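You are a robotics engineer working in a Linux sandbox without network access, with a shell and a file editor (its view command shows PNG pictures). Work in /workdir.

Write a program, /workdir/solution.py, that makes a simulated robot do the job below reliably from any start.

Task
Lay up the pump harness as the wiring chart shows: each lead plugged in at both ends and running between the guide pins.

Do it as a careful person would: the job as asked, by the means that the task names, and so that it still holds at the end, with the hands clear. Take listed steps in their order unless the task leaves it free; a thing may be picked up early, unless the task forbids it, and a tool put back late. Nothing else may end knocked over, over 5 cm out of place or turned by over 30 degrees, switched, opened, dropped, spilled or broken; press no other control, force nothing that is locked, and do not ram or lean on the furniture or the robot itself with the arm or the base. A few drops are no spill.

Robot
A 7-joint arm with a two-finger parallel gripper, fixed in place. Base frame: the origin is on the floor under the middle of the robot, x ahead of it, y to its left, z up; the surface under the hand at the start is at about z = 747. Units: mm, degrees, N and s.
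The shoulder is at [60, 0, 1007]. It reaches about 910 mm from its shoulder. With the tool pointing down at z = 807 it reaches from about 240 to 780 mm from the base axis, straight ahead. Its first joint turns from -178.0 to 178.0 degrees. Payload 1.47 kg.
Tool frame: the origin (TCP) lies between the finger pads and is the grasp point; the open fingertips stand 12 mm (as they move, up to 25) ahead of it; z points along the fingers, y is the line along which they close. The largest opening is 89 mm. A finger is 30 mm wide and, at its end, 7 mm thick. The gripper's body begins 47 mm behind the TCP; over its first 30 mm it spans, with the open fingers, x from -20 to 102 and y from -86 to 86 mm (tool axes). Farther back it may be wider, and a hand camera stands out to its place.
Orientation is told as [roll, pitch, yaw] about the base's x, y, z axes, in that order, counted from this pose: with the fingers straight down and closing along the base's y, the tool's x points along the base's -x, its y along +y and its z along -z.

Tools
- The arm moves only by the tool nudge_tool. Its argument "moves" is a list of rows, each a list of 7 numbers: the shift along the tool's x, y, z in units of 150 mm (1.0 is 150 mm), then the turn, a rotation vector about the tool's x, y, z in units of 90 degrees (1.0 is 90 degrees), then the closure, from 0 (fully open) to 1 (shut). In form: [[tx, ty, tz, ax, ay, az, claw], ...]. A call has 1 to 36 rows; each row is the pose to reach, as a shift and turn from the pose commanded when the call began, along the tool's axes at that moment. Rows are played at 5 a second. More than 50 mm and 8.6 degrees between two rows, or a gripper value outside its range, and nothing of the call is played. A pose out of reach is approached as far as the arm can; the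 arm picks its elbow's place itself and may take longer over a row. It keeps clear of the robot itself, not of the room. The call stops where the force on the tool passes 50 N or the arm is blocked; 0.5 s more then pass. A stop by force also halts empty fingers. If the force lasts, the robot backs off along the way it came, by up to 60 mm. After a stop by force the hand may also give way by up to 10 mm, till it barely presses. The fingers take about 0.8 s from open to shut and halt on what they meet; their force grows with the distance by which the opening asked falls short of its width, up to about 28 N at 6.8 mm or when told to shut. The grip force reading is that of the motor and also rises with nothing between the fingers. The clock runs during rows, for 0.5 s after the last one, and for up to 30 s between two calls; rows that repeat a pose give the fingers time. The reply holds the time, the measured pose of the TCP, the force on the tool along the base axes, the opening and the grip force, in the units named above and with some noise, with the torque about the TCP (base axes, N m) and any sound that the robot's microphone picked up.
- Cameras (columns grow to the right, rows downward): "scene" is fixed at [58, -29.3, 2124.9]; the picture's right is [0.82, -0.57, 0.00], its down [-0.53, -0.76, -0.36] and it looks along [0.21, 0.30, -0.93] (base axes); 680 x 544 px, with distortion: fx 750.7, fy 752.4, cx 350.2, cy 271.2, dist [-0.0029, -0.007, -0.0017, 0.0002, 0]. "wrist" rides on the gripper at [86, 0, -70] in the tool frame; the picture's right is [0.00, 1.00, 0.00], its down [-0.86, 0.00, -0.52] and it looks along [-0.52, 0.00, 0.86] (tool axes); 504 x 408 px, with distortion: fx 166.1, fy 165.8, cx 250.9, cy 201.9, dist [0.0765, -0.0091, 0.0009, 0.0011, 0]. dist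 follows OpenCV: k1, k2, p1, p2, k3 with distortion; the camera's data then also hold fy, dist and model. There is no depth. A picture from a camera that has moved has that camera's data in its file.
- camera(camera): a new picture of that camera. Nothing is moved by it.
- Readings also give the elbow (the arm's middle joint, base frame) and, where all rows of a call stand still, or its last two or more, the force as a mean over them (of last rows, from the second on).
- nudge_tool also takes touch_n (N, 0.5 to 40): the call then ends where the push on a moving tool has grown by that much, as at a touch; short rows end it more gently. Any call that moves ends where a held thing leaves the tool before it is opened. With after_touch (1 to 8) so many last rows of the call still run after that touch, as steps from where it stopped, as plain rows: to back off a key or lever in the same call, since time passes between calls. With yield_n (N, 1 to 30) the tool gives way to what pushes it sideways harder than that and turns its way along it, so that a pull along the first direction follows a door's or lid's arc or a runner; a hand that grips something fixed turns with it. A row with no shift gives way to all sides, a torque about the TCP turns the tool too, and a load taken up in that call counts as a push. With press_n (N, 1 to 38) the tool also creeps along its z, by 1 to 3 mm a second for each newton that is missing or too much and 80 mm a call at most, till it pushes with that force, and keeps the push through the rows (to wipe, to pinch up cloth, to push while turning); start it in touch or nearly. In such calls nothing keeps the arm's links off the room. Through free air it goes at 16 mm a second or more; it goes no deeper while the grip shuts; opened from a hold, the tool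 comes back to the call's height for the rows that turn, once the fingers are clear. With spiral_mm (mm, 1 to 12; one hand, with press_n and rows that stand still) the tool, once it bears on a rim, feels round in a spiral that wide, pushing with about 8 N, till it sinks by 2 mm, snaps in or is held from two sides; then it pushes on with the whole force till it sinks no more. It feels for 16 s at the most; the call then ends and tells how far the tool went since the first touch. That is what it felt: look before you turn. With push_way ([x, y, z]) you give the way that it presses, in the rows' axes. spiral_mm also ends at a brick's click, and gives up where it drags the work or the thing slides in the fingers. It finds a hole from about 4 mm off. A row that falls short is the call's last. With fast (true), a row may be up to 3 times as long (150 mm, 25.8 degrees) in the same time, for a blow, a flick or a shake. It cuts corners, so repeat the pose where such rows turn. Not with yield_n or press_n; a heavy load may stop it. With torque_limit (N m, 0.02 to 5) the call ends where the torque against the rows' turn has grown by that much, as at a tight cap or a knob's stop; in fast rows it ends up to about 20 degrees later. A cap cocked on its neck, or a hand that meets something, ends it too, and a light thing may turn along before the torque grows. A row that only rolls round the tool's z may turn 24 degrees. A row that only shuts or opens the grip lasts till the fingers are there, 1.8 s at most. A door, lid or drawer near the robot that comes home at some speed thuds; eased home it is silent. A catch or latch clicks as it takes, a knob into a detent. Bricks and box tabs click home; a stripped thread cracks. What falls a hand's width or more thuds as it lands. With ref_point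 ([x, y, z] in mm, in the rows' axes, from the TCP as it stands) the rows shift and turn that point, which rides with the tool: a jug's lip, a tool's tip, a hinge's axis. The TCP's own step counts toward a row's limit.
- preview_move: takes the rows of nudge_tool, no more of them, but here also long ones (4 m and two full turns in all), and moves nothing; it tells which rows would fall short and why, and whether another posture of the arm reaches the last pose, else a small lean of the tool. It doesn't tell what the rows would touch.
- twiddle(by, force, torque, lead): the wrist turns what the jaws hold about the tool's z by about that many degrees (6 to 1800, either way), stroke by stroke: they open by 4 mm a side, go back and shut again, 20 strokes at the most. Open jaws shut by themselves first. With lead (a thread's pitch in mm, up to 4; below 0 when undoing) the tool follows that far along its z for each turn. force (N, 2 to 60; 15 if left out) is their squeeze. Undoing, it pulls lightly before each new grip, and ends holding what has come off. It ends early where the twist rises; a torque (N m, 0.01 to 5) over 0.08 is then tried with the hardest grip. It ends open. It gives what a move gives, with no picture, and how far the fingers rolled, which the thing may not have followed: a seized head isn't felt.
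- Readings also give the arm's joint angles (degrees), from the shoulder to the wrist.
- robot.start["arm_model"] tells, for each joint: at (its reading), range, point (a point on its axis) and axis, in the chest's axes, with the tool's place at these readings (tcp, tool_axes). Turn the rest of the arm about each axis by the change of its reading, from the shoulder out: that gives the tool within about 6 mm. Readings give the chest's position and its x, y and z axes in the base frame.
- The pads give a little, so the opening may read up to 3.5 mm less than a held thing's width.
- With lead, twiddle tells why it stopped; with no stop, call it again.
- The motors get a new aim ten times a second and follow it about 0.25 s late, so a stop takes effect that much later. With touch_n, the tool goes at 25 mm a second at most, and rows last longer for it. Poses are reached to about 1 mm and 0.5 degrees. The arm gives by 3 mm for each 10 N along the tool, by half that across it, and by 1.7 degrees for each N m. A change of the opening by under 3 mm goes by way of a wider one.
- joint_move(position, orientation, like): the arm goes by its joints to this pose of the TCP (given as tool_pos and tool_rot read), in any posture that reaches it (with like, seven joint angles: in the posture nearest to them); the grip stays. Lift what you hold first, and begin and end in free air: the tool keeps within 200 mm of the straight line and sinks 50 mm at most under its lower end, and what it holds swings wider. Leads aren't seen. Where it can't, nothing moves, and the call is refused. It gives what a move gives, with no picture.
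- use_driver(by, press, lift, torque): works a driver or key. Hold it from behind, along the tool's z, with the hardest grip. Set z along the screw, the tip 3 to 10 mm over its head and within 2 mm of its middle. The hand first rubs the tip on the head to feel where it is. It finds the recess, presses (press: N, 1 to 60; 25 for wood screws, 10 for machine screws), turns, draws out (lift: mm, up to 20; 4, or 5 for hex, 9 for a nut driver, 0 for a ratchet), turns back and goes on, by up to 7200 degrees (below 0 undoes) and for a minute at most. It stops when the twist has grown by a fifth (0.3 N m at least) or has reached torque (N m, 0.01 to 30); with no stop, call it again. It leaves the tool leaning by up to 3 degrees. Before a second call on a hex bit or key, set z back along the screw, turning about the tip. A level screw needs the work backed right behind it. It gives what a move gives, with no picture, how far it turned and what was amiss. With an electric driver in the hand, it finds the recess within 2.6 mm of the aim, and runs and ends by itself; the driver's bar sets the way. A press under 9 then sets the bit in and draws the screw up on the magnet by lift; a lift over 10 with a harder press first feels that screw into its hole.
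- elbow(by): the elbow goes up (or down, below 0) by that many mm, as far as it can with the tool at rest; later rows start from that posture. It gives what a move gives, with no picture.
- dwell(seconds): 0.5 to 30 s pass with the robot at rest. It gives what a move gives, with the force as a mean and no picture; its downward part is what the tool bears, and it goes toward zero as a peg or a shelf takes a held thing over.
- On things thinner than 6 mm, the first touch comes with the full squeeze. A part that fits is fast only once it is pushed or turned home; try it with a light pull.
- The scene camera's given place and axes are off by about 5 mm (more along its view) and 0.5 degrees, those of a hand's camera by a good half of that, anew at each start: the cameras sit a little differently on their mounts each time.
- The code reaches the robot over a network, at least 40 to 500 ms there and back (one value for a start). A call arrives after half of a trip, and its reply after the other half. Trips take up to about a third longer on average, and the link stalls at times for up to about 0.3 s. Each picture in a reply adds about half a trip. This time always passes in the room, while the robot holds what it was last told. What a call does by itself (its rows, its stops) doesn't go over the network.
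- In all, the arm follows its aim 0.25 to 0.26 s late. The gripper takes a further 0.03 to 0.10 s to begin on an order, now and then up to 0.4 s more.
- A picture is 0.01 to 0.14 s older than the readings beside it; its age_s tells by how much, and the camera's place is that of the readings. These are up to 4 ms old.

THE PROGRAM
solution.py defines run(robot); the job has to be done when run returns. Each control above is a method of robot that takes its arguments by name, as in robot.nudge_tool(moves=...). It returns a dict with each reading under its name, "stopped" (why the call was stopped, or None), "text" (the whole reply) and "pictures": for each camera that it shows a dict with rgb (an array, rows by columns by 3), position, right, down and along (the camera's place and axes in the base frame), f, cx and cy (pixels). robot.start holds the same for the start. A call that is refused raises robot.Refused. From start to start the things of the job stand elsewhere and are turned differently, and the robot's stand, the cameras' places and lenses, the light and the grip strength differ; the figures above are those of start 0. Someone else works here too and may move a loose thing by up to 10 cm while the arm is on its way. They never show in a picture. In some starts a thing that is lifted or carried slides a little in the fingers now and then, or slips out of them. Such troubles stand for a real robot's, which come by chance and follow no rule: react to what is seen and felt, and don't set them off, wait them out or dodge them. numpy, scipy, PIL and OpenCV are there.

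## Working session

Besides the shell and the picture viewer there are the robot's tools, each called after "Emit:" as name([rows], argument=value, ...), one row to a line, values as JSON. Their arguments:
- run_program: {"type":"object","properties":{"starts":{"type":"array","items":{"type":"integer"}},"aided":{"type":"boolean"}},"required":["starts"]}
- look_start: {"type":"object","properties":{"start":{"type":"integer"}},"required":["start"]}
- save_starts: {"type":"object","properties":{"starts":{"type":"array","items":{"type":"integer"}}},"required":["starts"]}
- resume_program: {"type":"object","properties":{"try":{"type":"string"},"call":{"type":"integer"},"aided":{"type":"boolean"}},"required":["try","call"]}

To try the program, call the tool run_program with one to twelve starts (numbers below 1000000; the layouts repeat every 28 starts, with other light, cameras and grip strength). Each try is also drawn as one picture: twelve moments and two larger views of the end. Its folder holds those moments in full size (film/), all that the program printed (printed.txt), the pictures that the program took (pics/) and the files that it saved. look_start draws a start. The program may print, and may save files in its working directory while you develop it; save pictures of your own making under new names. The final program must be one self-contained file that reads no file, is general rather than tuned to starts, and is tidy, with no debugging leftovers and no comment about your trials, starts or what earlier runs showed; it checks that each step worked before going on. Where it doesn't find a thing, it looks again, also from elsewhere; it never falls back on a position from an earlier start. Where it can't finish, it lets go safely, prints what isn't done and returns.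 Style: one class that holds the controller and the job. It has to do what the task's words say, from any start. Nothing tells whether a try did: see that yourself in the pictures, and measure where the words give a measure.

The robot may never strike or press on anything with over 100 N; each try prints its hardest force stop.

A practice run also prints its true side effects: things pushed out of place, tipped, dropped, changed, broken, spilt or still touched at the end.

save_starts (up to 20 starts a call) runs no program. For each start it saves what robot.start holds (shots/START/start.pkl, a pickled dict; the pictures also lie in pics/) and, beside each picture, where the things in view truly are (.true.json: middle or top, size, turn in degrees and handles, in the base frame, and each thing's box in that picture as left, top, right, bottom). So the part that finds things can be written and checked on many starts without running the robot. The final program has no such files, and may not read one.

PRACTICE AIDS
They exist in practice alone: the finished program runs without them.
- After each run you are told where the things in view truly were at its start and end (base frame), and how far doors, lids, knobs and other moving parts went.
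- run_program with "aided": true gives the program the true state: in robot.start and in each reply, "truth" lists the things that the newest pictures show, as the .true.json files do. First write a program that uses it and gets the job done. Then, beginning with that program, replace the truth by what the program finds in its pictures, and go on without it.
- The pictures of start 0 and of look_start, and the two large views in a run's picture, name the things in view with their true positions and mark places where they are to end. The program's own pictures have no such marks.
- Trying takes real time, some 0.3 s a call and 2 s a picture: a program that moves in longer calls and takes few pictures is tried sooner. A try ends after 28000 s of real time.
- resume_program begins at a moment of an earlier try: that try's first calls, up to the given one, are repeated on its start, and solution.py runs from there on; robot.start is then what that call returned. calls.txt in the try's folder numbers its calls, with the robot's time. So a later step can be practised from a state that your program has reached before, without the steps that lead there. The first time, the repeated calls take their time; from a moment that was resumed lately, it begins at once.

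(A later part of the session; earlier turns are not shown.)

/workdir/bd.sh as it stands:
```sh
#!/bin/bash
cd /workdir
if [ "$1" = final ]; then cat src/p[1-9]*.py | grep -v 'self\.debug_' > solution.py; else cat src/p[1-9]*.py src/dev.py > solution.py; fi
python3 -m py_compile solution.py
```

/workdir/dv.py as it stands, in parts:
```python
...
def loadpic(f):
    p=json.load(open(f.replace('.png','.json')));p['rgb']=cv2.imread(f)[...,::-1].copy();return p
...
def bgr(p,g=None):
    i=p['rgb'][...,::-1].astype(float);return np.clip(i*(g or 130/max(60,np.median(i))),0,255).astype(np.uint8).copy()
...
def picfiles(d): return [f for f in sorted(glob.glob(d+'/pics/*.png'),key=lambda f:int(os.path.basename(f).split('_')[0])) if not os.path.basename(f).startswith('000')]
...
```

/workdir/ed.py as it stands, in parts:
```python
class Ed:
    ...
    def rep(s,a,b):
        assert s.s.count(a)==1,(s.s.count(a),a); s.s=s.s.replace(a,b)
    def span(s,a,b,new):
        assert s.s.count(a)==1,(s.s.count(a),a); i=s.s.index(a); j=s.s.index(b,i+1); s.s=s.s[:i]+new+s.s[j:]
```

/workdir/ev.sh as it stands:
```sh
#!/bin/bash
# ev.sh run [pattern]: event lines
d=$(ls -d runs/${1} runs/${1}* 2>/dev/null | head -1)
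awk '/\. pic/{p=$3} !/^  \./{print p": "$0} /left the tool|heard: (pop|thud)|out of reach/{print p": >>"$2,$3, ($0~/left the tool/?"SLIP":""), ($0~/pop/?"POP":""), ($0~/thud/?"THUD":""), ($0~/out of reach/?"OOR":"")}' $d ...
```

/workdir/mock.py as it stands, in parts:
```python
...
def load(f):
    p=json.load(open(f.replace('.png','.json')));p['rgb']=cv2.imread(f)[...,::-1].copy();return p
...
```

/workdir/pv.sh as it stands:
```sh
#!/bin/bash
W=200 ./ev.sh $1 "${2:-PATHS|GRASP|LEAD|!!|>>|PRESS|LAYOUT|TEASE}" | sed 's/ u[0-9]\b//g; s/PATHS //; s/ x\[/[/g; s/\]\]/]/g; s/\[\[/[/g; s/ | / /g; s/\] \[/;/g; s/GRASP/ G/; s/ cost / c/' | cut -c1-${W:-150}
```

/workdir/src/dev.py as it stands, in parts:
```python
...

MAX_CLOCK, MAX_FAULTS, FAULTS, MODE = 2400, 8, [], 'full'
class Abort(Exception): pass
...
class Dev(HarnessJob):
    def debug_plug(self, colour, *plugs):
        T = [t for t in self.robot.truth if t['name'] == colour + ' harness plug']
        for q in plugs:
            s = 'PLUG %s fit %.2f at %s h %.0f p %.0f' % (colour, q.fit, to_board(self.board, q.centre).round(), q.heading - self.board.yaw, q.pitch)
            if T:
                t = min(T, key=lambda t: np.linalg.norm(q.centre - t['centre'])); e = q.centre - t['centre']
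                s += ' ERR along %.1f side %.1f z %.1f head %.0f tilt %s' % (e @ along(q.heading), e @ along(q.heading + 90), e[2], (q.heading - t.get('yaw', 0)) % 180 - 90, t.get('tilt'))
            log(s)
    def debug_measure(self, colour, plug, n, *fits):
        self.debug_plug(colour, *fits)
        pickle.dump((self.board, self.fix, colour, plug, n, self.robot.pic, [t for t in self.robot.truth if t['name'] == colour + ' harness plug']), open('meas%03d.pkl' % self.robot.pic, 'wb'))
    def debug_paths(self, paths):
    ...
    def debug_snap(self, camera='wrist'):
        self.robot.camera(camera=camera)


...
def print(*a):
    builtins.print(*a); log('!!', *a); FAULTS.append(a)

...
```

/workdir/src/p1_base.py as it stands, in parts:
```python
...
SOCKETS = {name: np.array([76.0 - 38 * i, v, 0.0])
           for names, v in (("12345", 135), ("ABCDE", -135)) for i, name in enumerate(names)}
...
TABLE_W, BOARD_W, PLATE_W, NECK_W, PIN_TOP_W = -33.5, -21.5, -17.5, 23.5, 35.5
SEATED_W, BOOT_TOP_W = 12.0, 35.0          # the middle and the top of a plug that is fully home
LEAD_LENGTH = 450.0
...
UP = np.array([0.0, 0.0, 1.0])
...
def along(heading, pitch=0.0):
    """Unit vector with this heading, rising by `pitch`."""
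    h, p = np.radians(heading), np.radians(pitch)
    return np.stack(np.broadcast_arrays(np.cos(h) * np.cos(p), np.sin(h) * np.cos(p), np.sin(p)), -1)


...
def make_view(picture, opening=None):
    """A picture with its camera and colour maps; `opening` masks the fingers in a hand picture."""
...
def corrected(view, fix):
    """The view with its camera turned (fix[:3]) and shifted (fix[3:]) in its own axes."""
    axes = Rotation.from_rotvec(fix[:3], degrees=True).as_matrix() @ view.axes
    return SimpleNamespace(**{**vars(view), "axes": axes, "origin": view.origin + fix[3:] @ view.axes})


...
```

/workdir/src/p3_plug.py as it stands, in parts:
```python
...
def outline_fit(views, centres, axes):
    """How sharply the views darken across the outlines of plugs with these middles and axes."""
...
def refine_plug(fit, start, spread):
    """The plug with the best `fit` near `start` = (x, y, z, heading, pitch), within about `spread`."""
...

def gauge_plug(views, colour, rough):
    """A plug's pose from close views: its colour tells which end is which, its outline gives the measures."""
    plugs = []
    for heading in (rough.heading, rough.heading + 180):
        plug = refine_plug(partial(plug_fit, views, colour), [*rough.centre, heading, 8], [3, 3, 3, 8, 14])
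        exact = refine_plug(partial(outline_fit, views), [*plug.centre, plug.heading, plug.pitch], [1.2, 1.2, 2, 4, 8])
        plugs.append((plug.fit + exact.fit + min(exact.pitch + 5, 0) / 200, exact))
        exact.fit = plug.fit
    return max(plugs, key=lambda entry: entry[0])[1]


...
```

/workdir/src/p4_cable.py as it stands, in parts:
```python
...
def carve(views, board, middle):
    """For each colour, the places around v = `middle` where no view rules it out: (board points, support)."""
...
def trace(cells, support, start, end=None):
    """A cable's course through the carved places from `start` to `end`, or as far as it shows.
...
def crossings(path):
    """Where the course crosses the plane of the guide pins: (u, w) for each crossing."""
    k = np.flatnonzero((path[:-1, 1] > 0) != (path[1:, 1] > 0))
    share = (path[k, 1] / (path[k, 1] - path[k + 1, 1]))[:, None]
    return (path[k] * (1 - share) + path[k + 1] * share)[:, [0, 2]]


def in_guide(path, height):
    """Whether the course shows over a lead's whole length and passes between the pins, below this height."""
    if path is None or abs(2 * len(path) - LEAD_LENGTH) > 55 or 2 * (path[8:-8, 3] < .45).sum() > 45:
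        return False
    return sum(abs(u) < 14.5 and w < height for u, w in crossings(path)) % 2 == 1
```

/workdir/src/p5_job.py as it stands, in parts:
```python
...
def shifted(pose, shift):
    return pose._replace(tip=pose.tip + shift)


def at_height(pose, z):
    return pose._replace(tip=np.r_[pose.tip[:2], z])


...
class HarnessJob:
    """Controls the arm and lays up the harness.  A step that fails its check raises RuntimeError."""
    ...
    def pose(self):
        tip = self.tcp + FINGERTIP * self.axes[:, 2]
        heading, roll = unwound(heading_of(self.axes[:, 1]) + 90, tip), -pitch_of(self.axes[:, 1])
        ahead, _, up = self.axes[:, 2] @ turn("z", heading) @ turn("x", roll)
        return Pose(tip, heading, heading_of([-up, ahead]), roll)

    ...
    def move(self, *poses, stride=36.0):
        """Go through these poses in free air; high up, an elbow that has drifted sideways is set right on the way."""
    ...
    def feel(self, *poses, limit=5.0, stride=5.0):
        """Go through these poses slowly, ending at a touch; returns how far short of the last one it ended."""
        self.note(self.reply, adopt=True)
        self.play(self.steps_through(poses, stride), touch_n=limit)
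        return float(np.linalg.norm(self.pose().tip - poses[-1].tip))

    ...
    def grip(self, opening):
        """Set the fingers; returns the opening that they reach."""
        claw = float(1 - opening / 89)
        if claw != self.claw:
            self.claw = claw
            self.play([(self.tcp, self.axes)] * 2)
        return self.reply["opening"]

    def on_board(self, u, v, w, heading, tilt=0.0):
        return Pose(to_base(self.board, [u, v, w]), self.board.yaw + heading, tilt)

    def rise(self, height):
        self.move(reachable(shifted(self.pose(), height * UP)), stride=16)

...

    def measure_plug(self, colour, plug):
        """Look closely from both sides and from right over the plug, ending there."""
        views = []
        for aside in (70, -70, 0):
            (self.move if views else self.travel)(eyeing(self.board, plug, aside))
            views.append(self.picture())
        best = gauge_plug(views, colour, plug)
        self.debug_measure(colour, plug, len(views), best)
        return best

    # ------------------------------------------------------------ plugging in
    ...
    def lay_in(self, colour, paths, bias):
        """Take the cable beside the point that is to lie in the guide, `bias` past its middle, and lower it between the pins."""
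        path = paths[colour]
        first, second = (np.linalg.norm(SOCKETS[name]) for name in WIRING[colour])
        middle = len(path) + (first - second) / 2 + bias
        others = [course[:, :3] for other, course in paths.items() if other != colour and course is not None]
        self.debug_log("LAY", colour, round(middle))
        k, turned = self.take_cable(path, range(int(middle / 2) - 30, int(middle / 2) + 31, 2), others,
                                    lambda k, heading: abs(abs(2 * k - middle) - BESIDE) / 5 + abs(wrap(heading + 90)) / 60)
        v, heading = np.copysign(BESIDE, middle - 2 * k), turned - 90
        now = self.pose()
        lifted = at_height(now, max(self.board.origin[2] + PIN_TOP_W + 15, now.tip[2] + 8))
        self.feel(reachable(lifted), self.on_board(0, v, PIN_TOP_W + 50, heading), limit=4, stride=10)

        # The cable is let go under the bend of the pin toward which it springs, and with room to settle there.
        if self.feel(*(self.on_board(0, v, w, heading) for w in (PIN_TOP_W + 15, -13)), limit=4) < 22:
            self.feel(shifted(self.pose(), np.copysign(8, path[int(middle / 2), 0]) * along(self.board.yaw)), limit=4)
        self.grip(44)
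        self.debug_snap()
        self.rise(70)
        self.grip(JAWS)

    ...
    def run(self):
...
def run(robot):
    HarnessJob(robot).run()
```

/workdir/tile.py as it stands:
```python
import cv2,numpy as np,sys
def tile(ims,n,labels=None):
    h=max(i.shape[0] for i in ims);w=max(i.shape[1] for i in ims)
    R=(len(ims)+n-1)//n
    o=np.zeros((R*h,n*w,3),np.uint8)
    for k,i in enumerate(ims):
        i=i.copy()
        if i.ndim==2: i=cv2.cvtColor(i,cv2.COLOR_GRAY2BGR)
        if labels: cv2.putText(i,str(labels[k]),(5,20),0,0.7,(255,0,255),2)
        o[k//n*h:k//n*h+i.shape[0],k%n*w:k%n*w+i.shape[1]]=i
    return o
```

```bash
cd /workdir; cp -r src src_v6; cat > /tmp/e.py <<'EOF'
from ed import Ed
with Ed('p3_plug.py') as e:
    e.span('def gauge_plug(views, colour, rough):','    plugs = []\n    for heading in (rough','''def gauge_plug(views, colour, rough, table):
    """A plug's pose from close views: its colour tells which end is which, its outline gives the measures."""
    def plausible(centres, axes):
        below = np.maximum(13 * abs(axes[:, 2]) + 6 * np.hypot(axes[:, 0], axes[:, 1]), 23 * axes[:, 2] + 2)
        return outline_fit(views, centres, axes) - np.maximum(table + below - centres[:, 2], 0) / 50

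''')
    e.rep('exact = refine_plug(partial(outline_fit, views), [','exact = refine_plug(plausible, [')
with Ed('p4_cable.py') as e:
    e.span('def in_guide(path, height):','    return sum(abs(u) < 14.5','''def in_guide(path, height):
    """Whether the course passes between the pins, below this height; one that cuts a curl short must show throughout."""
    if path is None:
        return False
    missing, unseen = LEAD_LENGTH - 2 * len(path), 2 * (path[8:-8, 3] < .45).sum()
    if missing < -55 or unseen > (45 if missing < 55 else 14):
        return False
''')
with Ed('p5_job.py') as e:
    e.rep('''        best = gauge_plug(views, colour, plug)
        self.debug_measure(colour, plug, len(views), best)
        return best
''','''        self.debug_measure(colour, plug, views)
        return gauge_plug(views, colour, plug, self.board.origin[2] + TABLE_W)
''')
    e.rep('''            self.feel(shifted(self.pose(), np.copysign(8, path[int(middle / 2), 0]) * along(self.board.yaw)), limit=4)
        self.grip(44)
        self.debug_snap()
        self.rise(70)
''','''            under = self.on_board(np.copysign(8, path[int(middle / 2), 0]), v, 0, heading)
            self.feel(at_height(under, self.pose().tip[2]), limit=4)
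        self.grip(44)
        self.debug_snap()
        self.move(shifted(self.pose(), np.copysign(3, v) * along(self.board.yaw + 90)))
        self.rise(70)
''')
with Ed('dev.py') as e:
    e.span("    def debug_measure(self","        pickle.dump((self.board, self.fix, colour","""    def measure_plug(self, colour, plug):
        q = HarnessJob.measure_plug(self, colour, plug); self.debug_plug(colour, q); return q
    def debug_measure(self, colour, plug, views):
        n = len(views)
""")
    e.rep("MAX_CLOCK, MAX_FAULTS, FAULTS, MODE = 2400, 8,","MAX_CLOCK, MAX_FAULTS, FAULTS, MODE = 2800, 12,")
EOF
cat ed.py; PYTHONPATH=. python3 /tmp/e.py; grep -n "def gauge_plug" -A16 src/p3_plug.py; grep -n "def in_guide" -A10 src/p4_cable.py; ./bd.sh; cat t19.py
```

```text
class Ed:
    def __init__(s,p): s.p='/workdir/src/'+p; s.s=open(s.p).read()
    def __enter__(s): return s
    def __exit__(s,t,*a):
        if t is None: open(s.p,'w').write(s.s)
    def rep(s,a,b):
        assert s.s.count(a)==1,(s.s.count(a),a); s.s=s.s.replace(a,b)
    def span(s,a,b,new):
        assert s.s.count(a)==1,(s.s.count(a),a); i=s.s.index(a); j=s.s.index(b,i+1); s.s=s.s[:i]+new+s.s[j:]
67:def gauge_plug(views, colour, rough, table):
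68-    """A plug's pose from close views: its colour tells which end is which, its outline gives the measures."""
69-    def plausible(centres, axes):
70-        below = np.maximum(13 * abs(axes[:, 2]) + 6 * np.hypot(axes[:, 0], axes[:, 1]), 23 * axes[:, 2] + 2)
71-        return outline_fit(views, centres, axes) - np.maximum(table + below - centres[:, 2], 0) / 50
72-
73-    plugs = []
74-    for heading in (rough.heading, rough.heading + 180):
75-        plug = refine_plug(partial(plug_fit, views, colour), [*rough.centre, heading, 8], [3, 3, 3, 8, 14])
76-        exact = refine_plug(plausible, [*plug.centre, plug.heading, plug.pitch], [1.2, 1.2, 2, 4, 8])
77-        plugs.append((plug.fit + exact.fit + min(exact.pitch + 5, 0) / 200, exact))
78-        exact.fit = plug.fit
79-    return max(plugs, key=lambda entry: entry[0])[1]
80-
81-
82-def spot_plugs(view, colour, z, near, reach):
83-    """Plugs of this colour lying at about height z within `reach` of a point, the likeliest first."""
132:def in_guide(path, height):
133-    """Whether the course passes between the pins, below this height; one that cuts a curl short must show throughout."""
134-    if path is None:
135-        return False
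136-    missing, unseen = LEAD_LENGTH - 2 * len(path), 2 * (path[8:-8, 3] < .45).sum()
137-    if missing < -55 or unseen > (45 if missing < 55 else 14):
138-        return False
139-    return sum(abs(u) < 14.5 and w < height for u, w in crossings(path)) % 2 == 1
140-
141-
from dv import *
import sys
out=[]
for a in sys.argv[2:]:
    board,fix,paths,pic=pickle.load(open('/workdir/runs/%s/paths%03d.pkl'%(sys.argv[1],int(a)),'rb'))[:4]
    im=plot_cells({},{c:p[:,:3] for c,p in paths.items() if p is not None},k=.9)[:, :];cv2.putText(im,a,(5,15),0,.5,(255,255,255));out.append(im[30:380,20:410])
while len(out)%3: out.append(out[0]*0)
cv2.imwrite('v/a.png',np.vstack([np.hstack(out[i:i+3]) for i in range(0,len(out),3)]))
```

```bash
cd /workdir; cat > t29.py <<'EOF'
from dv import *
import warnings;warnings.simplefilter('ignore')
for d in sorted(glob.glob('runs/02[689]*')):
    fs=picfiles(d) if os.path.exists(d+'/pics') else None
    if not fs: continue
    n=0
    for f in sorted(glob.glob(d+'/paths*.pkl')):
        board,fix,paths,pic=pickle.load(open(f,'rb'))[:4]
        if 'black' in paths or n>=2 or len(fs)<pic: continue
        n+=1
        views=[corrected(make_view(loadpic(x),26),fix) for x in fs[pic-7:pic]]
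        found=carve(views,board,0)
        p=trace(*found['black'],*(SOCKETS[k]+UP*BOOT_TOP_W for k in '5C'))
        print(d,pic,list(paths),None if p is None else (2*len(p),crossings(p).round().tolist(),2*(p[8:-8,3]<.45).sum()),in_guide(p,30))
EOF
time python3 t29.py; timeout 300 python3 mock.py 024_start4 | tail -3
```

```text
runs/026_start29 35 ['blue'] (820, [[163.0, 10.0]], np.int64(152)) False
runs/026_start29 43 ['blue'] (826, [[10.0, -11.0]], np.int64(310)) False
runs/026_start46 35 ['red'] None False
runs/026_start46 43 ['red'] None False
runs/026_start49 35 ['blue'] None False
runs/026_start49 42 ['blue'] None False
runs/028_start31 32 ['blue'] (974, [[157.0, -31.0]], np.int64(186)) False
runs/028_start31 39 ['blue'] (966, [[157.0, -30.0]], np.int64(204)) False
runs/028_start35 32 ['blue'] None False
runs/028_start35 40 ['blue'] None False
runs/028_start41 32 ['blue'] None False
runs/028_start41 40 ['blue'] None False
runs/028_start50 32 ['blue'] None False
runs/028_start50 40 ['blue'] None False
runs/029_start35 32 ['blue'] None False
runs/029_start35 40 ['blue'] None False
not done: the green lead is not plugged into 4 and B
1 of 5 leads are plugged in and run between the guide pins
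time 2417.4000000000046
real	0m25.809s
user	0m34.106s
sys	0m0.702s
```

Emit:
run_program(starts=[112,121,123,124])

```text
start 112: the program ran to its end; ended at 1268 s after 707 calls; force stops 0; side effects: none; picture: runs/030_start112/film.png
truly, at the start (base frame, mm): red harness lead middle [216.0, 678.0, 744.0]; red harness plug middle [152.0, 562.0, 746.0], turned -22.0 degrees; red harness plug middle [193.0, 545.0, 746.0], turned -18.0 degrees; blue harness lead middle [626.0, 202.0, 743.0]; blue harness plug middle [512.0, 140.0, 746.0], turned -44.0 degrees; blue harness plug middle [542.0, 94.0, 746.0], turned -50.0 degrees; yellow harness lead middle [652.0, 186.0, 745.0]; yellow harness plug middle [611.0, 72.0, 746.0], turned 0.0 degrees; yellow harness plug middle [650.0, 42.0, 746.0], turned -11.0 degrees; green harness lead middle [133.0, 611.0, 743.0]; green harness plug middle [18.0, 543.0, 746.0], turned -50.0 degrees; green harness plug middle [46.0, 509.0, 746.0], turned -50.0 degrees; black harness lead middle [231.0, 453.0, 743.0]; black harness plug middle [122.0, 375.0, 746.0], turned -45.0 degrees; black harness plug middle [153.0, 344.0, 746.0], turned -45.0 degrees
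truly, at the end (base frame, mm): red harness lead middle [410.0, 356.0, 819.0]; red harness plug middle [364.0, 485.0, 786.0], turned -175.0 degrees; red harness plug middle [475.0, 214.0, 785.0], turned 39.0 degrees; blue harness lead middle [443.0, 369.0, 813.0]; blue harness plug middle [338.0, 458.0, 785.0], turned -130.0 degrees; blue harness plug middle [556.0, 294.0, 785.0], turned 82.0 degrees; yellow harness lead middle [408.0, 328.0, 820.0]; yellow harness plug middle [311.0, 431.0, 785.0], turned -130.0 degrees; yellow harness plug middle [448.0, 187.0, 785.0], turned 41.0 degrees; green harness lead middle [410.0, 344.0, 826.0]; green harness plug middle [284.0, 405.0, 785.0], turned -85.0 degrees; green harness plug middle [529.0, 267.0, 785.0], turned 41.0 degrees; black harness lead middle [379.0, 327.0, 805.0]; black harness plug middle [257.0, 378.0, 785.0], turned -175.0 degrees; black harness plug middle [502.0, 240.0, 785.0], turned 40.0 degrees
5 of 5 leads are plugged in and run between the guide pins

start 121: the program ran to its end; ended at 1282 s after 720 calls; force stops 0; side effects: none; picture: runs/030_start121/film.png
truly, at the start (base frame, mm): red harness lead middle [565.0, 405.0, 743.0]; red harness plug middle [447.0, 456.0, 746.0], turned -95.0 degrees; red harness plug middle [427.0, 410.0, 746.0], turned -105.0 degrees; blue harness lead middle [430.0, -221.0, 743.0]; blue harness plug middle [305.0, -173.0, 746.0], turned -101.0 degrees; blue harness plug middle [296.0, -216.0, 746.0], turned -101.0 degrees; yellow harness lead middle [553.0, -395.0, 743.0]; yellow harness plug middle [431.0, -342.0, 746.0], turned -104.0 degrees; yellow harness plug middle [421.0, -384.0, 746.0], turned -104.0 degrees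; green harness lead middle [527.0, 473.0, 743.0]; green harness plug middle [385.0, 494.0, 746.0], turned -98.0 degrees; green harness plug middle [407.0, 435.0, 746.0], turned -86.0 degrees; black harness lead middle [488.0, 270.0, 743.0]; black harness plug middle [360.0, 309.0, 746.0], turned -97.0 degrees; black harness plug middle [355.0, 265.0, 746.0], turned -97.0 degrees
truly, at the end (base frame, mm): red harness lead middle [478.0, 62.0, 829.0]; red harness plug middle [551.0, 185.0, 785.0], turned 139.0 degrees; red harness plug middle [437.0, -84.0, 785.0], turned -6.0 degrees; blue harness lead middle [524.0, 45.0, 810.0]; blue harness plug middle [513.0, 185.0, 785.0], turned -175.0 degrees; blue harness plug middle [551.0, -85.0, 785.0], turned 40.0 degrees; yellow harness lead middle [457.0, 45.0, 816.0]; yellow harness plug middle [475.0, 185.0, 785.0], turned -175.0 degrees; yellow harness plug middle [399.0, -85.0, 785.0], turned 83.0 degrees; green harness lead middle [490.0, 55.0, 820.0]; green harness plug middle [437.0, 185.0, 785.0], turned -130.0 degrees; green harness plug middle [513.0, -85.0, 785.0], turned -6.0 degrees; black harness lead middle [466.0, 65.0, 829.0]; black harness plug middle [399.0, 186.0, 786.0], turned -129.0 degrees; black harness plug middle [475.0, -85.0, 785.0], turned -5.0 degrees
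5 of 5 leads are plugged in and run between the guide pins

start 123: the program ran to its end; ended at 1247 s after 719 calls; force stops 0; side effects: none; picture: runs/030_start123/film.png
truly, at the start (base frame, mm): red harness lead middle [585.0, 430.0, 743.0]; red harness plug middle [453.0, 402.0, 746.0], turned -68.0 degrees; red harness plug middle [471.0, 360.0, 746.0], turned -70.0 degrees; blue harness lead middle [574.0, -170.0, 743.0]; blue harness plug middle [441.0, -173.0, 746.0], turned -80.0 degrees; blue harness plug middle [448.0, -216.0, 746.0], turned -74.0 degrees; yellow harness lead middle [491.0, -252.0, 743.0]; yellow harness plug middle [359.0, -273.0, 746.0], turned -71.0 degrees; yellow harness plug middle [374.0, -315.0, 746.0], turned -71.0 degrees; green harness lead middle [590.0, 536.0, 743.0]; green harness plug middle [459.0, 508.0, 746.0], turned -69.0 degrees; green harness plug middle [475.0, 467.0, 746.0], turned -69.0 degrees; black harness lead middle [454.0, 345.0, 743.0]; black harness plug middle [320.0, 335.0, 746.0], turned -76.0 degrees; black harness plug middle [331.0, 292.0, 746.0], turned -76.0 degrees
truly, at the end (base frame, mm): red harness lead middle [487.0, 57.0, 818.0]; red harness plug middle [551.0, 185.0, 785.0], turned 141.0 degrees; red harness plug middle [437.0, -85.0, 785.0], turned -2.0 degrees; blue harness lead middle [525.0, 48.0, 807.0]; blue harness plug middle [513.0, 185.0, 785.0], turned -175.0 degrees; blue harness plug middle [551.0, -85.0, 785.0], turned 41.0 degrees; yellow harness lead middle [458.0, 39.0, 818.0]; yellow harness plug middle [475.0, 185.0, 785.0], turned -175.0 degrees; yellow harness plug middle [399.0, -85.0, 785.0], turned 34.0 degrees; green harness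 lead middle [482.0, 54.0, 819.0]; green harness plug middle [437.0, 185.0, 785.0], turned -129.0 degrees; green harness plug middle [513.0, -85.0, 785.0], turned -4.0 degrees; black harness lead middle [473.0, 65.0, 814.0]; black harness plug middle [399.0, 185.0, 785.0], turned -129.0 degrees; black harness plug middle [475.0, -85.0, 785.0], turned -6.0 degrees
5 of 5 leads are plugged in and run between the guide pins

start 124: the program ran to its end; ended at 1315 s after 701 calls; force stops 0; side effects: none; picture: runs/030_start124/film.png
truly, at the start (base frame, mm): red harness lead middle [512.0, 408.0, 744.0]; red harness plug middle [373.0, 440.0, 746.0], turned -97.0 degrees; red harness plug middle [388.0, 396.0, 746.0], turned -99.0 degrees; blue harness lead middle [407.0, -150.0, 742.0]; blue harness plug middle [304.0, -61.0, 746.0], turned -103.0 degrees; blue harness plug middle [294.0, -104.0, 746.0], turned -103.0 degrees; yellow harness lead middle [512.0, -158.0, 743.0]; yellow harness plug middle [387.0, -103.0, 746.0], turned -96.0 degrees; yellow harness plug middle [383.0, -147.0, 746.0], turned -96.0 degrees; green harness lead middle [445.0, 519.0, 743.0]; green harness plug middle [316.0, 554.0, 746.0], turned -96.0 degrees; green harness plug middle [311.0, 510.0, 746.0], turned -96.0 degrees; black harness lead middle [435.0, 360.0, 743.0]; black harness plug middle [307.0, 389.0, 746.0], turned -94.0 degrees; black harness plug middle [300.0, 345.0, 746.0], turned -92.0 degrees; wiring chart middle [759.0, 14.0, 873.0], turned -107.0 degrees
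truly, at the end (base frame, mm): red harness lead middle [480.0, 100.0, 819.0]; red harness plug middle [437.0, -35.0, 785.0], turned -6.0 degrees; red harness plug middle [551.0, 235.0, 785.0], turned 147.0 degrees; blue harness lead middle [512.0, 90.0, 803.0]; blue harness plug middle [513.0, 234.0, 786.0], turned -170.0 degrees; blue harness plug middle [551.0, -35.0, 785.0], turned -42.0 degrees; yellow harness lead middle [447.0, 94.0, 810.0]; yellow harness plug middle [475.0, 235.0, 785.0], turned -174.0 degrees; yellow harness plug middle [399.0, -35.0, 786.0], turned 85.0 degrees; green harness lead middle [487.0, 105.0, 826.0]; green harness plug middle [437.0, 235.0, 785.0], turned -130.0 degrees; green harness plug middle [513.0, -35.0, 785.0], turned -5.0 degrees; black harness lead middle [468.0, 106.0, 819.0]; black harness plug middle [399.0, 235.0, 785.0], turned -131.0 degrees; black harness plug middle [475.0, -35.0, 785.0], turned -5.0 degrees
red: the fingers met something beside the plug
5 of 5 leads are plugged in and run between the guide pins
```

```bash
cd /workdir; for s in 112 121 123 124; do echo == $s; ./pv.sh 030_start$s | grep -v ' G ' | cut -c1-110; done; cat > endv.py <<'EOF'
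"""endv.py run...: the last survey's middle and side views of each run"""
from dv import *
import sys
out=[]
for r in sys.argv[1:]:
    fs=picfiles('/workdir/runs/'+r);row=[]
    for k,box in ((-4,(125,45,260,190)),(-6,(90,60,325,237)),(-2,(90,60,325,237))):
        im=bgr(loadpic(fs[k]));x,y,w,h=box;im=cv2.resize(im[y:y+h,x:x+w],(520,380),interpolation=cv2.INTER_CUBIC);row.append(im)
    cv2.putText(row[0],r,(3,14),0,.5,(255,0,255),2);out.append(np.hstack(row))
cv2.imwrite('v/a.png',np.vstack(out))
EOF
python3 endv.py 030_start112 030_start121 030_start123 030_start124
```

```text
== 112
15: LEAD black
40: bla:456[64 4]
48: bla:454[7 8] u16
54: LEAD blue
73: blu:450[160 -30] bla:454[9 -5]
81: blu:450[9 6] bla:456[1 6]
87: LEAD yellow
106: blu:450[9 5] yel:448[44 39] bla:458[3 3]
114: blu:452[9 -12] yel:450[8 -2] bla:460[1 -4]
117: LEAD red
136: red:454[117 5] blu:450[9 -10] yel:450[8 -3] bla:462[-1 -2]
144: red:456[8 7] blu:456[12 -13] yel:454[9 -5] bla:464[-2 -2]
144: LEAD green
163: red:458[9 5] blu:452[9 -11] u10 yel:452[7 -3] gre:458[107 65] bla:460[1 -6]
171: red:454[-3 -2] blu:452[9 -11] yel:452[6 -4] gre:454[8 1] bla:456[-5 -3]
178: red:458[-3 -1] blu:454[12 -13] yel:450[6 -4] gre:456[9 0] bla:458[-4 -7]
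178: !! 5 of 5 leads are plugged in and run between the guide pins
== 121
13: LEAD blue
32: blu:446[156 -29]
40: blu:452[14 -18]
46: LEAD yellow
65: blu:450[10 -13] yel:448[11 41]
73: blu:448[12 -14] yel:446[0 -10]
76: LEAD green
95: blu:450[12 -17] yel:448[0 -11] gre:452[105 32]
103: blu:450[8 -6] yel:454[-3 -7] gre:454[0 -4]
106: LEAD red
125: red:454[111 11] blu:448[9 -5] yel:450[-3 -7] gre:454[-2 -2]
133: red:454[1 7] blu:450[11 -11] u14 yel:454[0 -11] gre:456[9 -4]
133: LEAD black
164: red:456[-1 6] blu:450[11 -11] u10 yel:456[1 -10] gre:456[9 -2] bla:458[60 68]
172: red:458[4 14] blu:448[9 -10] u14 yel:450[-1 -10] gre:458[3 -6] bla:458[8 11]
179: red:458[3 14] blu:450[11 -14] yel:452[-1 -11] gre:456[3 -5] bla:456[8 11]
179: !! 5 of 5 leads are plugged in and run between the guide pins
== 123
13: LEAD blue
32: blu:448[157 -30]
40: blu:452[12 -13]
46: LEAD black
68: blu:450[9 -11] bla:458[75 38]
76: blu:452[8 -9] bla:460[7 -14]
82: LEAD red
101: red:454[122 24] blu:450[9 -10] bla:458[6 -11]
109: red:458[2 -3] blu:448[9 -13] bla:460[6 -2]
115: LEAD yellow
134: red:456[3 -4] blu:450[12 -14] yel:448[50 43] bla:458[6 -3]
142: red:456[-1 2] blu:454[10 -17] yel:450[7 2] bla:456[8 -11]
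142: LEAD green
161: red:462[-1 1] blu:452[9 -11] yel:450[7 3] gre:456[108 58] bla:454[8 -10]
169: red:458[-5 -9] blu:448[9 -13] yel:452[4 -6] gre:462[-2 -9] bla:458[9 -8]
176: red:460[-5 -7] blu:450[9 -10] u10 yel:452[4 -6] gre:460[0 -11] bla:456[9 -7]
176: !! 5 of 5 leads are plugged in and run between the guide pins
== 124
13: LEAD blue
32: blu:454[180 49]
40: blu:454[7 -10]
46: LEAD yellow
65: blu:454[7 -6] yel:450[8 38]
73: blu:454[6 -13] yel:450[6 -5]
76: LEAD black
95: blu:456[9 -16] yel:450[6 -5] bla:458[69 32]
103: blu:454[0 -7] yel:452[6 -7] bla:458[3 -7]
106: LEAD red
112: !! red: the fingers met something beside the plug
132: red:456[-79 44] blu:454[3 -8] yel:452[6 -8] bla:460[1 -5]
140: red:456[-8 -10] blu:458[6 -15] yel:452[7 -6] bla:460[2 -6]
140: LEAD green
159: red:456[-8 -11] blu:456[6 -11] u10 yel:452[7 -5] gre:454[108 45] bla:456[2 -6]
167: red:456[-8 -10] blu:456[9 -17] yel:456[7 -6] gre:456[8 -1] bla:460[3 -5]
174: red:456[-8 -10] blu:452[7 -16] yel:454[7 -5] gre:454[8 -1] bla:458[4 -6]
174: !! 5 of 5 leads are plugged in and run between the guide pins
```

View /workdir/v/a.png

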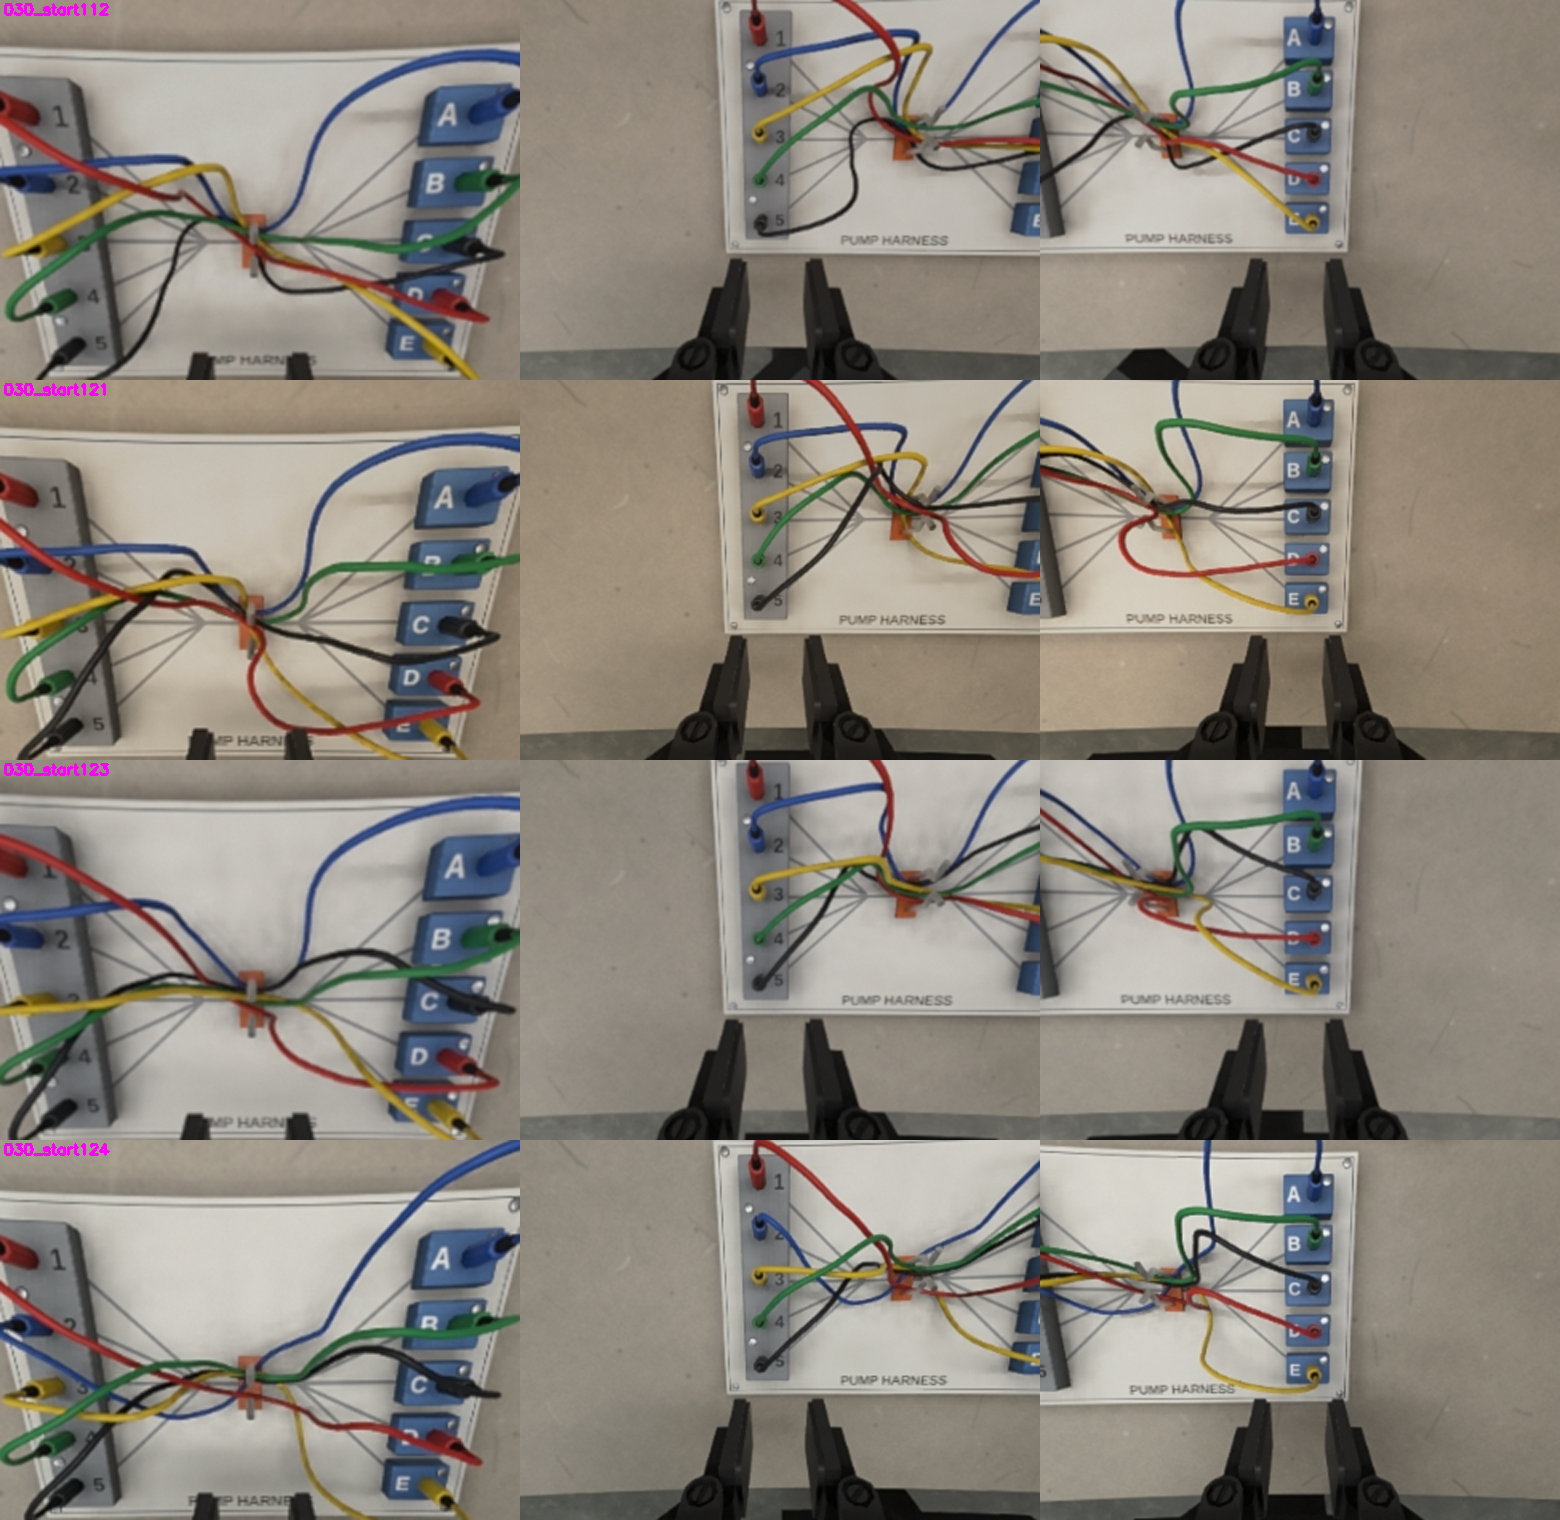

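Emit:
run_program(starts=[126,127,129,132])

```text
start 126: the program ran to its end; ended at 2802 s after 1585 calls; force stops 0; side effects: none; picture: runs/031_start126/film.png
truly, at the start (base frame, mm): red harness lead middle [509.0, 312.0, 743.0]; red harness plug middle [392.0, 318.0, 746.0], turned -75.0 degrees; red harness plug middle [367.0, 297.0, 746.0], turned -88.0 degrees; blue harness lead middle [413.0, -283.0, 743.0]; blue harness plug middle [284.0, -249.0, 746.0], turned -95.0 degrees; blue harness plug middle [280.0, -293.0, 746.0], turned -95.0 degrees; yellow harness lead middle [491.0, -381.0, 743.0]; yellow harness plug middle [359.0, -367.0, 746.0], turned -86.0 degrees; yellow harness plug middle [361.0, -411.0, 746.0], turned -86.0 degrees; green harness lead middle [428.0, 393.0, 743.0]; green harness plug middle [301.0, 436.0, 746.0], turned -104.0 degrees; green harness plug middle [295.0, 394.0, 746.0], turned -96.0 degrees; black harness lead middle [441.0, 218.0, 743.0]; black harness plug middle [315.0, 210.0, 746.0], turned -91.0 degrees; black harness plug middle [315.0, 166.0, 746.0], turned -91.0 degrees; wiring chart middle [755.0, 51.0, 873.0], turned -82.0 degrees
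truly, at the end (base frame, mm): red harness lead middle [431.0, 69.0, 773.0]; red harness plug middle [547.0, -45.0, 760.0], turned 114.0 degrees; red harness plug middle [532.0, 140.0, 778.0], turned 65.0 degrees; blue harness lead middle [516.0, 10.0, 814.0]; blue harness plug middle [513.0, 136.0, 787.0], turned 178.0 degrees; blue harness plug middle [551.0, -134.0, 785.0], turned 41.0 degrees; yellow harness lead middle [457.0, -8.0, 819.0]; yellow harness plug middle [475.0, 135.0, 785.0], turned -173.0 degrees; yellow harness plug middle [399.0, -135.0, 785.0], turned -51.0 degrees; green harness lead middle [490.0, 6.0, 817.0]; green harness plug middle [437.0, 135.0, 785.0], turned -130.0 degrees; green harness plug middle [513.0, -135.0, 785.0], turned -4.0 degrees; black harness lead middle [454.0, -8.0, 810.0]; black harness plug middle [399.0, 135.0, 785.0], turned 140.0 degrees; black harness plug middle [475.0, -135.0, 785.0], turned -4.0 degrees; wiring chart middle [755.0, 51.0, 873.0], turned -82.0 degrees
red: the fingers met something beside the plug
red: the fingers met something beside the plug
ABORT

start 127: the program ran to its end; ended at 1430 s after 845 calls; force stops 0; side effects: none; picture: runs/031_start127/film.png
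truly, at the start (base frame, mm): red harness lead middle [489.0, 428.0, 743.0]; red harness plug middle [355.0, 436.0, 746.0], turned -84.0 degrees; red harness plug middle [360.0, 392.0, 746.0], turned -84.0 degrees; blue harness lead middle [426.0, -178.0, 743.0]; blue harness plug middle [320.0, -96.0, 746.0], turned -118.0 degrees; blue harness plug middle [300.0, -135.0, 746.0], turned -118.0 degrees; yellow harness lead middle [485.0, -283.0, 744.0]; yellow harness plug middle [359.0, -238.0, 746.0], turned 69.0 degrees; yellow harness plug middle [360.0, -274.0, 747.0], turned 91.0 degrees; green harness lead middle [492.0, 560.0, 743.0]; green harness plug middle [358.0, 550.0, 746.0], turned -76.0 degrees; green harness plug middle [369.0, 508.0, 746.0], turned -76.0 degrees; black harness lead middle [569.0, 360.0, 743.0]; black harness plug middle [436.0, 368.0, 746.0], turned -84.0 degrees; black harness plug middle [440.0, 325.0, 746.0], turned -84.0 degrees
truly, at the end (base frame, mm): red harness lead middle [502.0, 92.0, 810.0]; red harness plug middle [551.0, 235.0, 785.0], turned 147.0 degrees; red harness plug middle [437.0, -35.0, 785.0], turned -141.0 degrees; blue harness lead middle [523.0, 103.0, 809.0]; blue harness plug middle [513.0, 235.0, 785.0], turned -169.0 degrees; blue harness plug middle [551.0, -35.0, 785.0], turned 40.0 degrees; yellow harness lead middle [447.0, 89.0, 816.0]; yellow harness plug middle [475.0, 235.0, 785.0], turned 5.0 degrees; yellow harness plug middle [399.0, -35.0, 785.0], turned 129.0 degrees; green harness lead middle [484.0, 104.0, 828.0]; green harness plug middle [437.0, 235.0, 785.0], turned -129.0 degrees; green harness plug middle [513.0, -35.0, 785.0], turned -5.0 degrees; black harness lead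 middle [460.0, 105.0, 817.0]; black harness plug middle [399.0, 235.0, 785.0], turned 95.0 degrees; black harness plug middle [475.0, -35.0, 785.0], turned -4.0 degrees
red: the arm was stopped (stopped in row 1: the held thing left the tool; the commanded pose is now the measured one)
5 of 5 leads are plugged in and run between the guide pins

start 129: the program ran to its end; ended at 1336 s after 715 calls; force stops 0; side effects: none; picture: runs/031_start129/film.png
truly, at the start (base frame, mm): red harness lead middle [592.0, 246.0, 744.0]; red harness plug middle [457.0, 289.0, 746.0], turned -95.0 degrees; red harness plug middle [470.0, 245.0, 746.0], turned -115.0 degrees; blue harness lead middle [445.0, -258.0, 743.0]; blue harness plug middle [309.0, -271.0, 746.0], turned -57.0 degrees; blue harness plug middle [333.0, -308.0, 746.0], turned -57.0 degrees; yellow harness lead middle [584.0, -413.0, 743.0]; yellow harness plug middle [451.0, -401.0, 746.0], turned -86.0 degrees; yellow harness plug middle [455.0, -444.0, 746.0], turned -86.0 degrees; green harness lead middle [469.0, 405.0, 743.0]; green harness plug middle [336.0, 389.0, 746.0], turned -73.0 degrees; green harness plug middle [349.0, 346.0, 746.0], turned -73.0 degrees; black harness lead middle [485.0, 202.0, 743.0]; black harness plug middle [352.0, 193.0, 746.0], turned -77.0 degrees; black harness plug middle [362.0, 149.0, 746.0], turned -76.0 degrees; wiring chart middle [755.0, 31.0, 873.0], turned -99.0 degrees
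truly, at the end (base frame, mm): red harness lead middle [493.0, -33.0, 811.0]; red harness plug middle [551.0, 85.0, 785.0], turned 139.0 degrees; red harness plug middle [437.0, -184.0, 785.0], turned -5.0 degrees; blue harness lead middle [517.0, -51.0, 794.0]; blue harness plug middle [513.0, 85.0, 785.0], turned -173.0 degrees; blue harness plug middle [551.0, -185.0, 785.0], turned 20.0 degrees; yellow harness lead middle [460.0, -58.0, 819.0]; yellow harness plug middle [475.0, 85.0, 785.0], turned -174.0 degrees; yellow harness plug middle [399.0, -185.0, 785.0], turned -5.0 degrees; green harness lead middle [482.0, -46.0, 822.0]; green harness plug middle [437.0, 85.0, 785.0], turned -131.0 degrees; green harness plug middle [513.0, -185.0, 785.0], turned -6.0 degrees; black harness lead middle [451.0, -42.0, 806.0]; black harness plug middle [399.0, 85.0, 785.0], turned 139.0 degrees; black harness plug middle [475.0, -185.0, 786.0], turned -4.0 degrees
5 of 5 leads are plugged in and run between the guide pins

start 132: the program ran to its end; ended at 2450 s after 1408 calls; force stops 0; side effects: none; picture: runs/031_start132/film.png
truly, at the start (base frame, mm): red harness lead middle [574.0, 228.0, 743.0]; red harness plug middle [440.0, 222.0, 746.0], turned -78.0 degrees; red harness plug middle [449.0, 179.0, 746.0], turned -78.0 degrees; blue harness lead middle [449.0, -342.0, 743.0]; blue harness plug middle [317.0, -323.0, 746.0], turned -88.0 degrees; blue harness plug middle [318.0, -367.0, 746.0], turned -88.0 degrees; yellow harness lead middle [521.0, -523.0, 743.0]; yellow harness plug middle [398.0, -470.0, 746.0], turned -104.0 degrees; yellow harness plug middle [388.0, -513.0, 746.0], turned -104.0 degrees; green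 harness lead middle [559.0, 403.0, 743.0]; green harness plug middle [439.0, 344.0, 746.0], turned -54.0 degrees; green harness plug middle [465.0, 308.0, 746.0], turned -54.0 degrees; black harness lead middle [392.0, 103.0, 743.0]; black harness plug middle [296.0, 46.0, 746.0], turned -79.0 degrees; black harness plug middle [305.0, 3.0, 746.0], turned -79.0 degrees
truly, at the end (base frame, mm): red harness lead middle [476.0, -94.0, 812.0]; red harness plug middle [551.0, 35.0, 785.0], turned 140.0 degrees; red harness plug middle [437.0, -235.0, 785.0], turned -6.0 degrees; blue harness lead middle [524.0, -106.0, 809.0]; blue harness plug middle [513.0, 35.0, 785.0], turned -175.0 degrees; blue harness plug middle [551.0, -235.0, 785.0], turned 32.0 degrees; yellow harness lead middle [459.0, -111.0, 817.0]; yellow harness plug middle [475.0, 35.0, 785.0], turned -175.0 degrees; yellow harness plug middle [399.0, -235.0, 785.0], turned 41.0 degrees; green harness lead middle [490.0, -93.0, 814.0]; green harness plug middle [437.0, 35.0, 785.0], turned -129.0 degrees; green harness plug middle [513.0, -235.0, 786.0], turned -8.0 degrees; black harness lead middle [435.0, -105.0, 818.0]; black harness plug middle [399.0, 35.0, 785.0], turned 7.0 degrees; black harness plug middle [475.0, -235.0, 786.0], turned 35.0 degrees
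5 of 5 leads are plugged in and run between the guide pins
```

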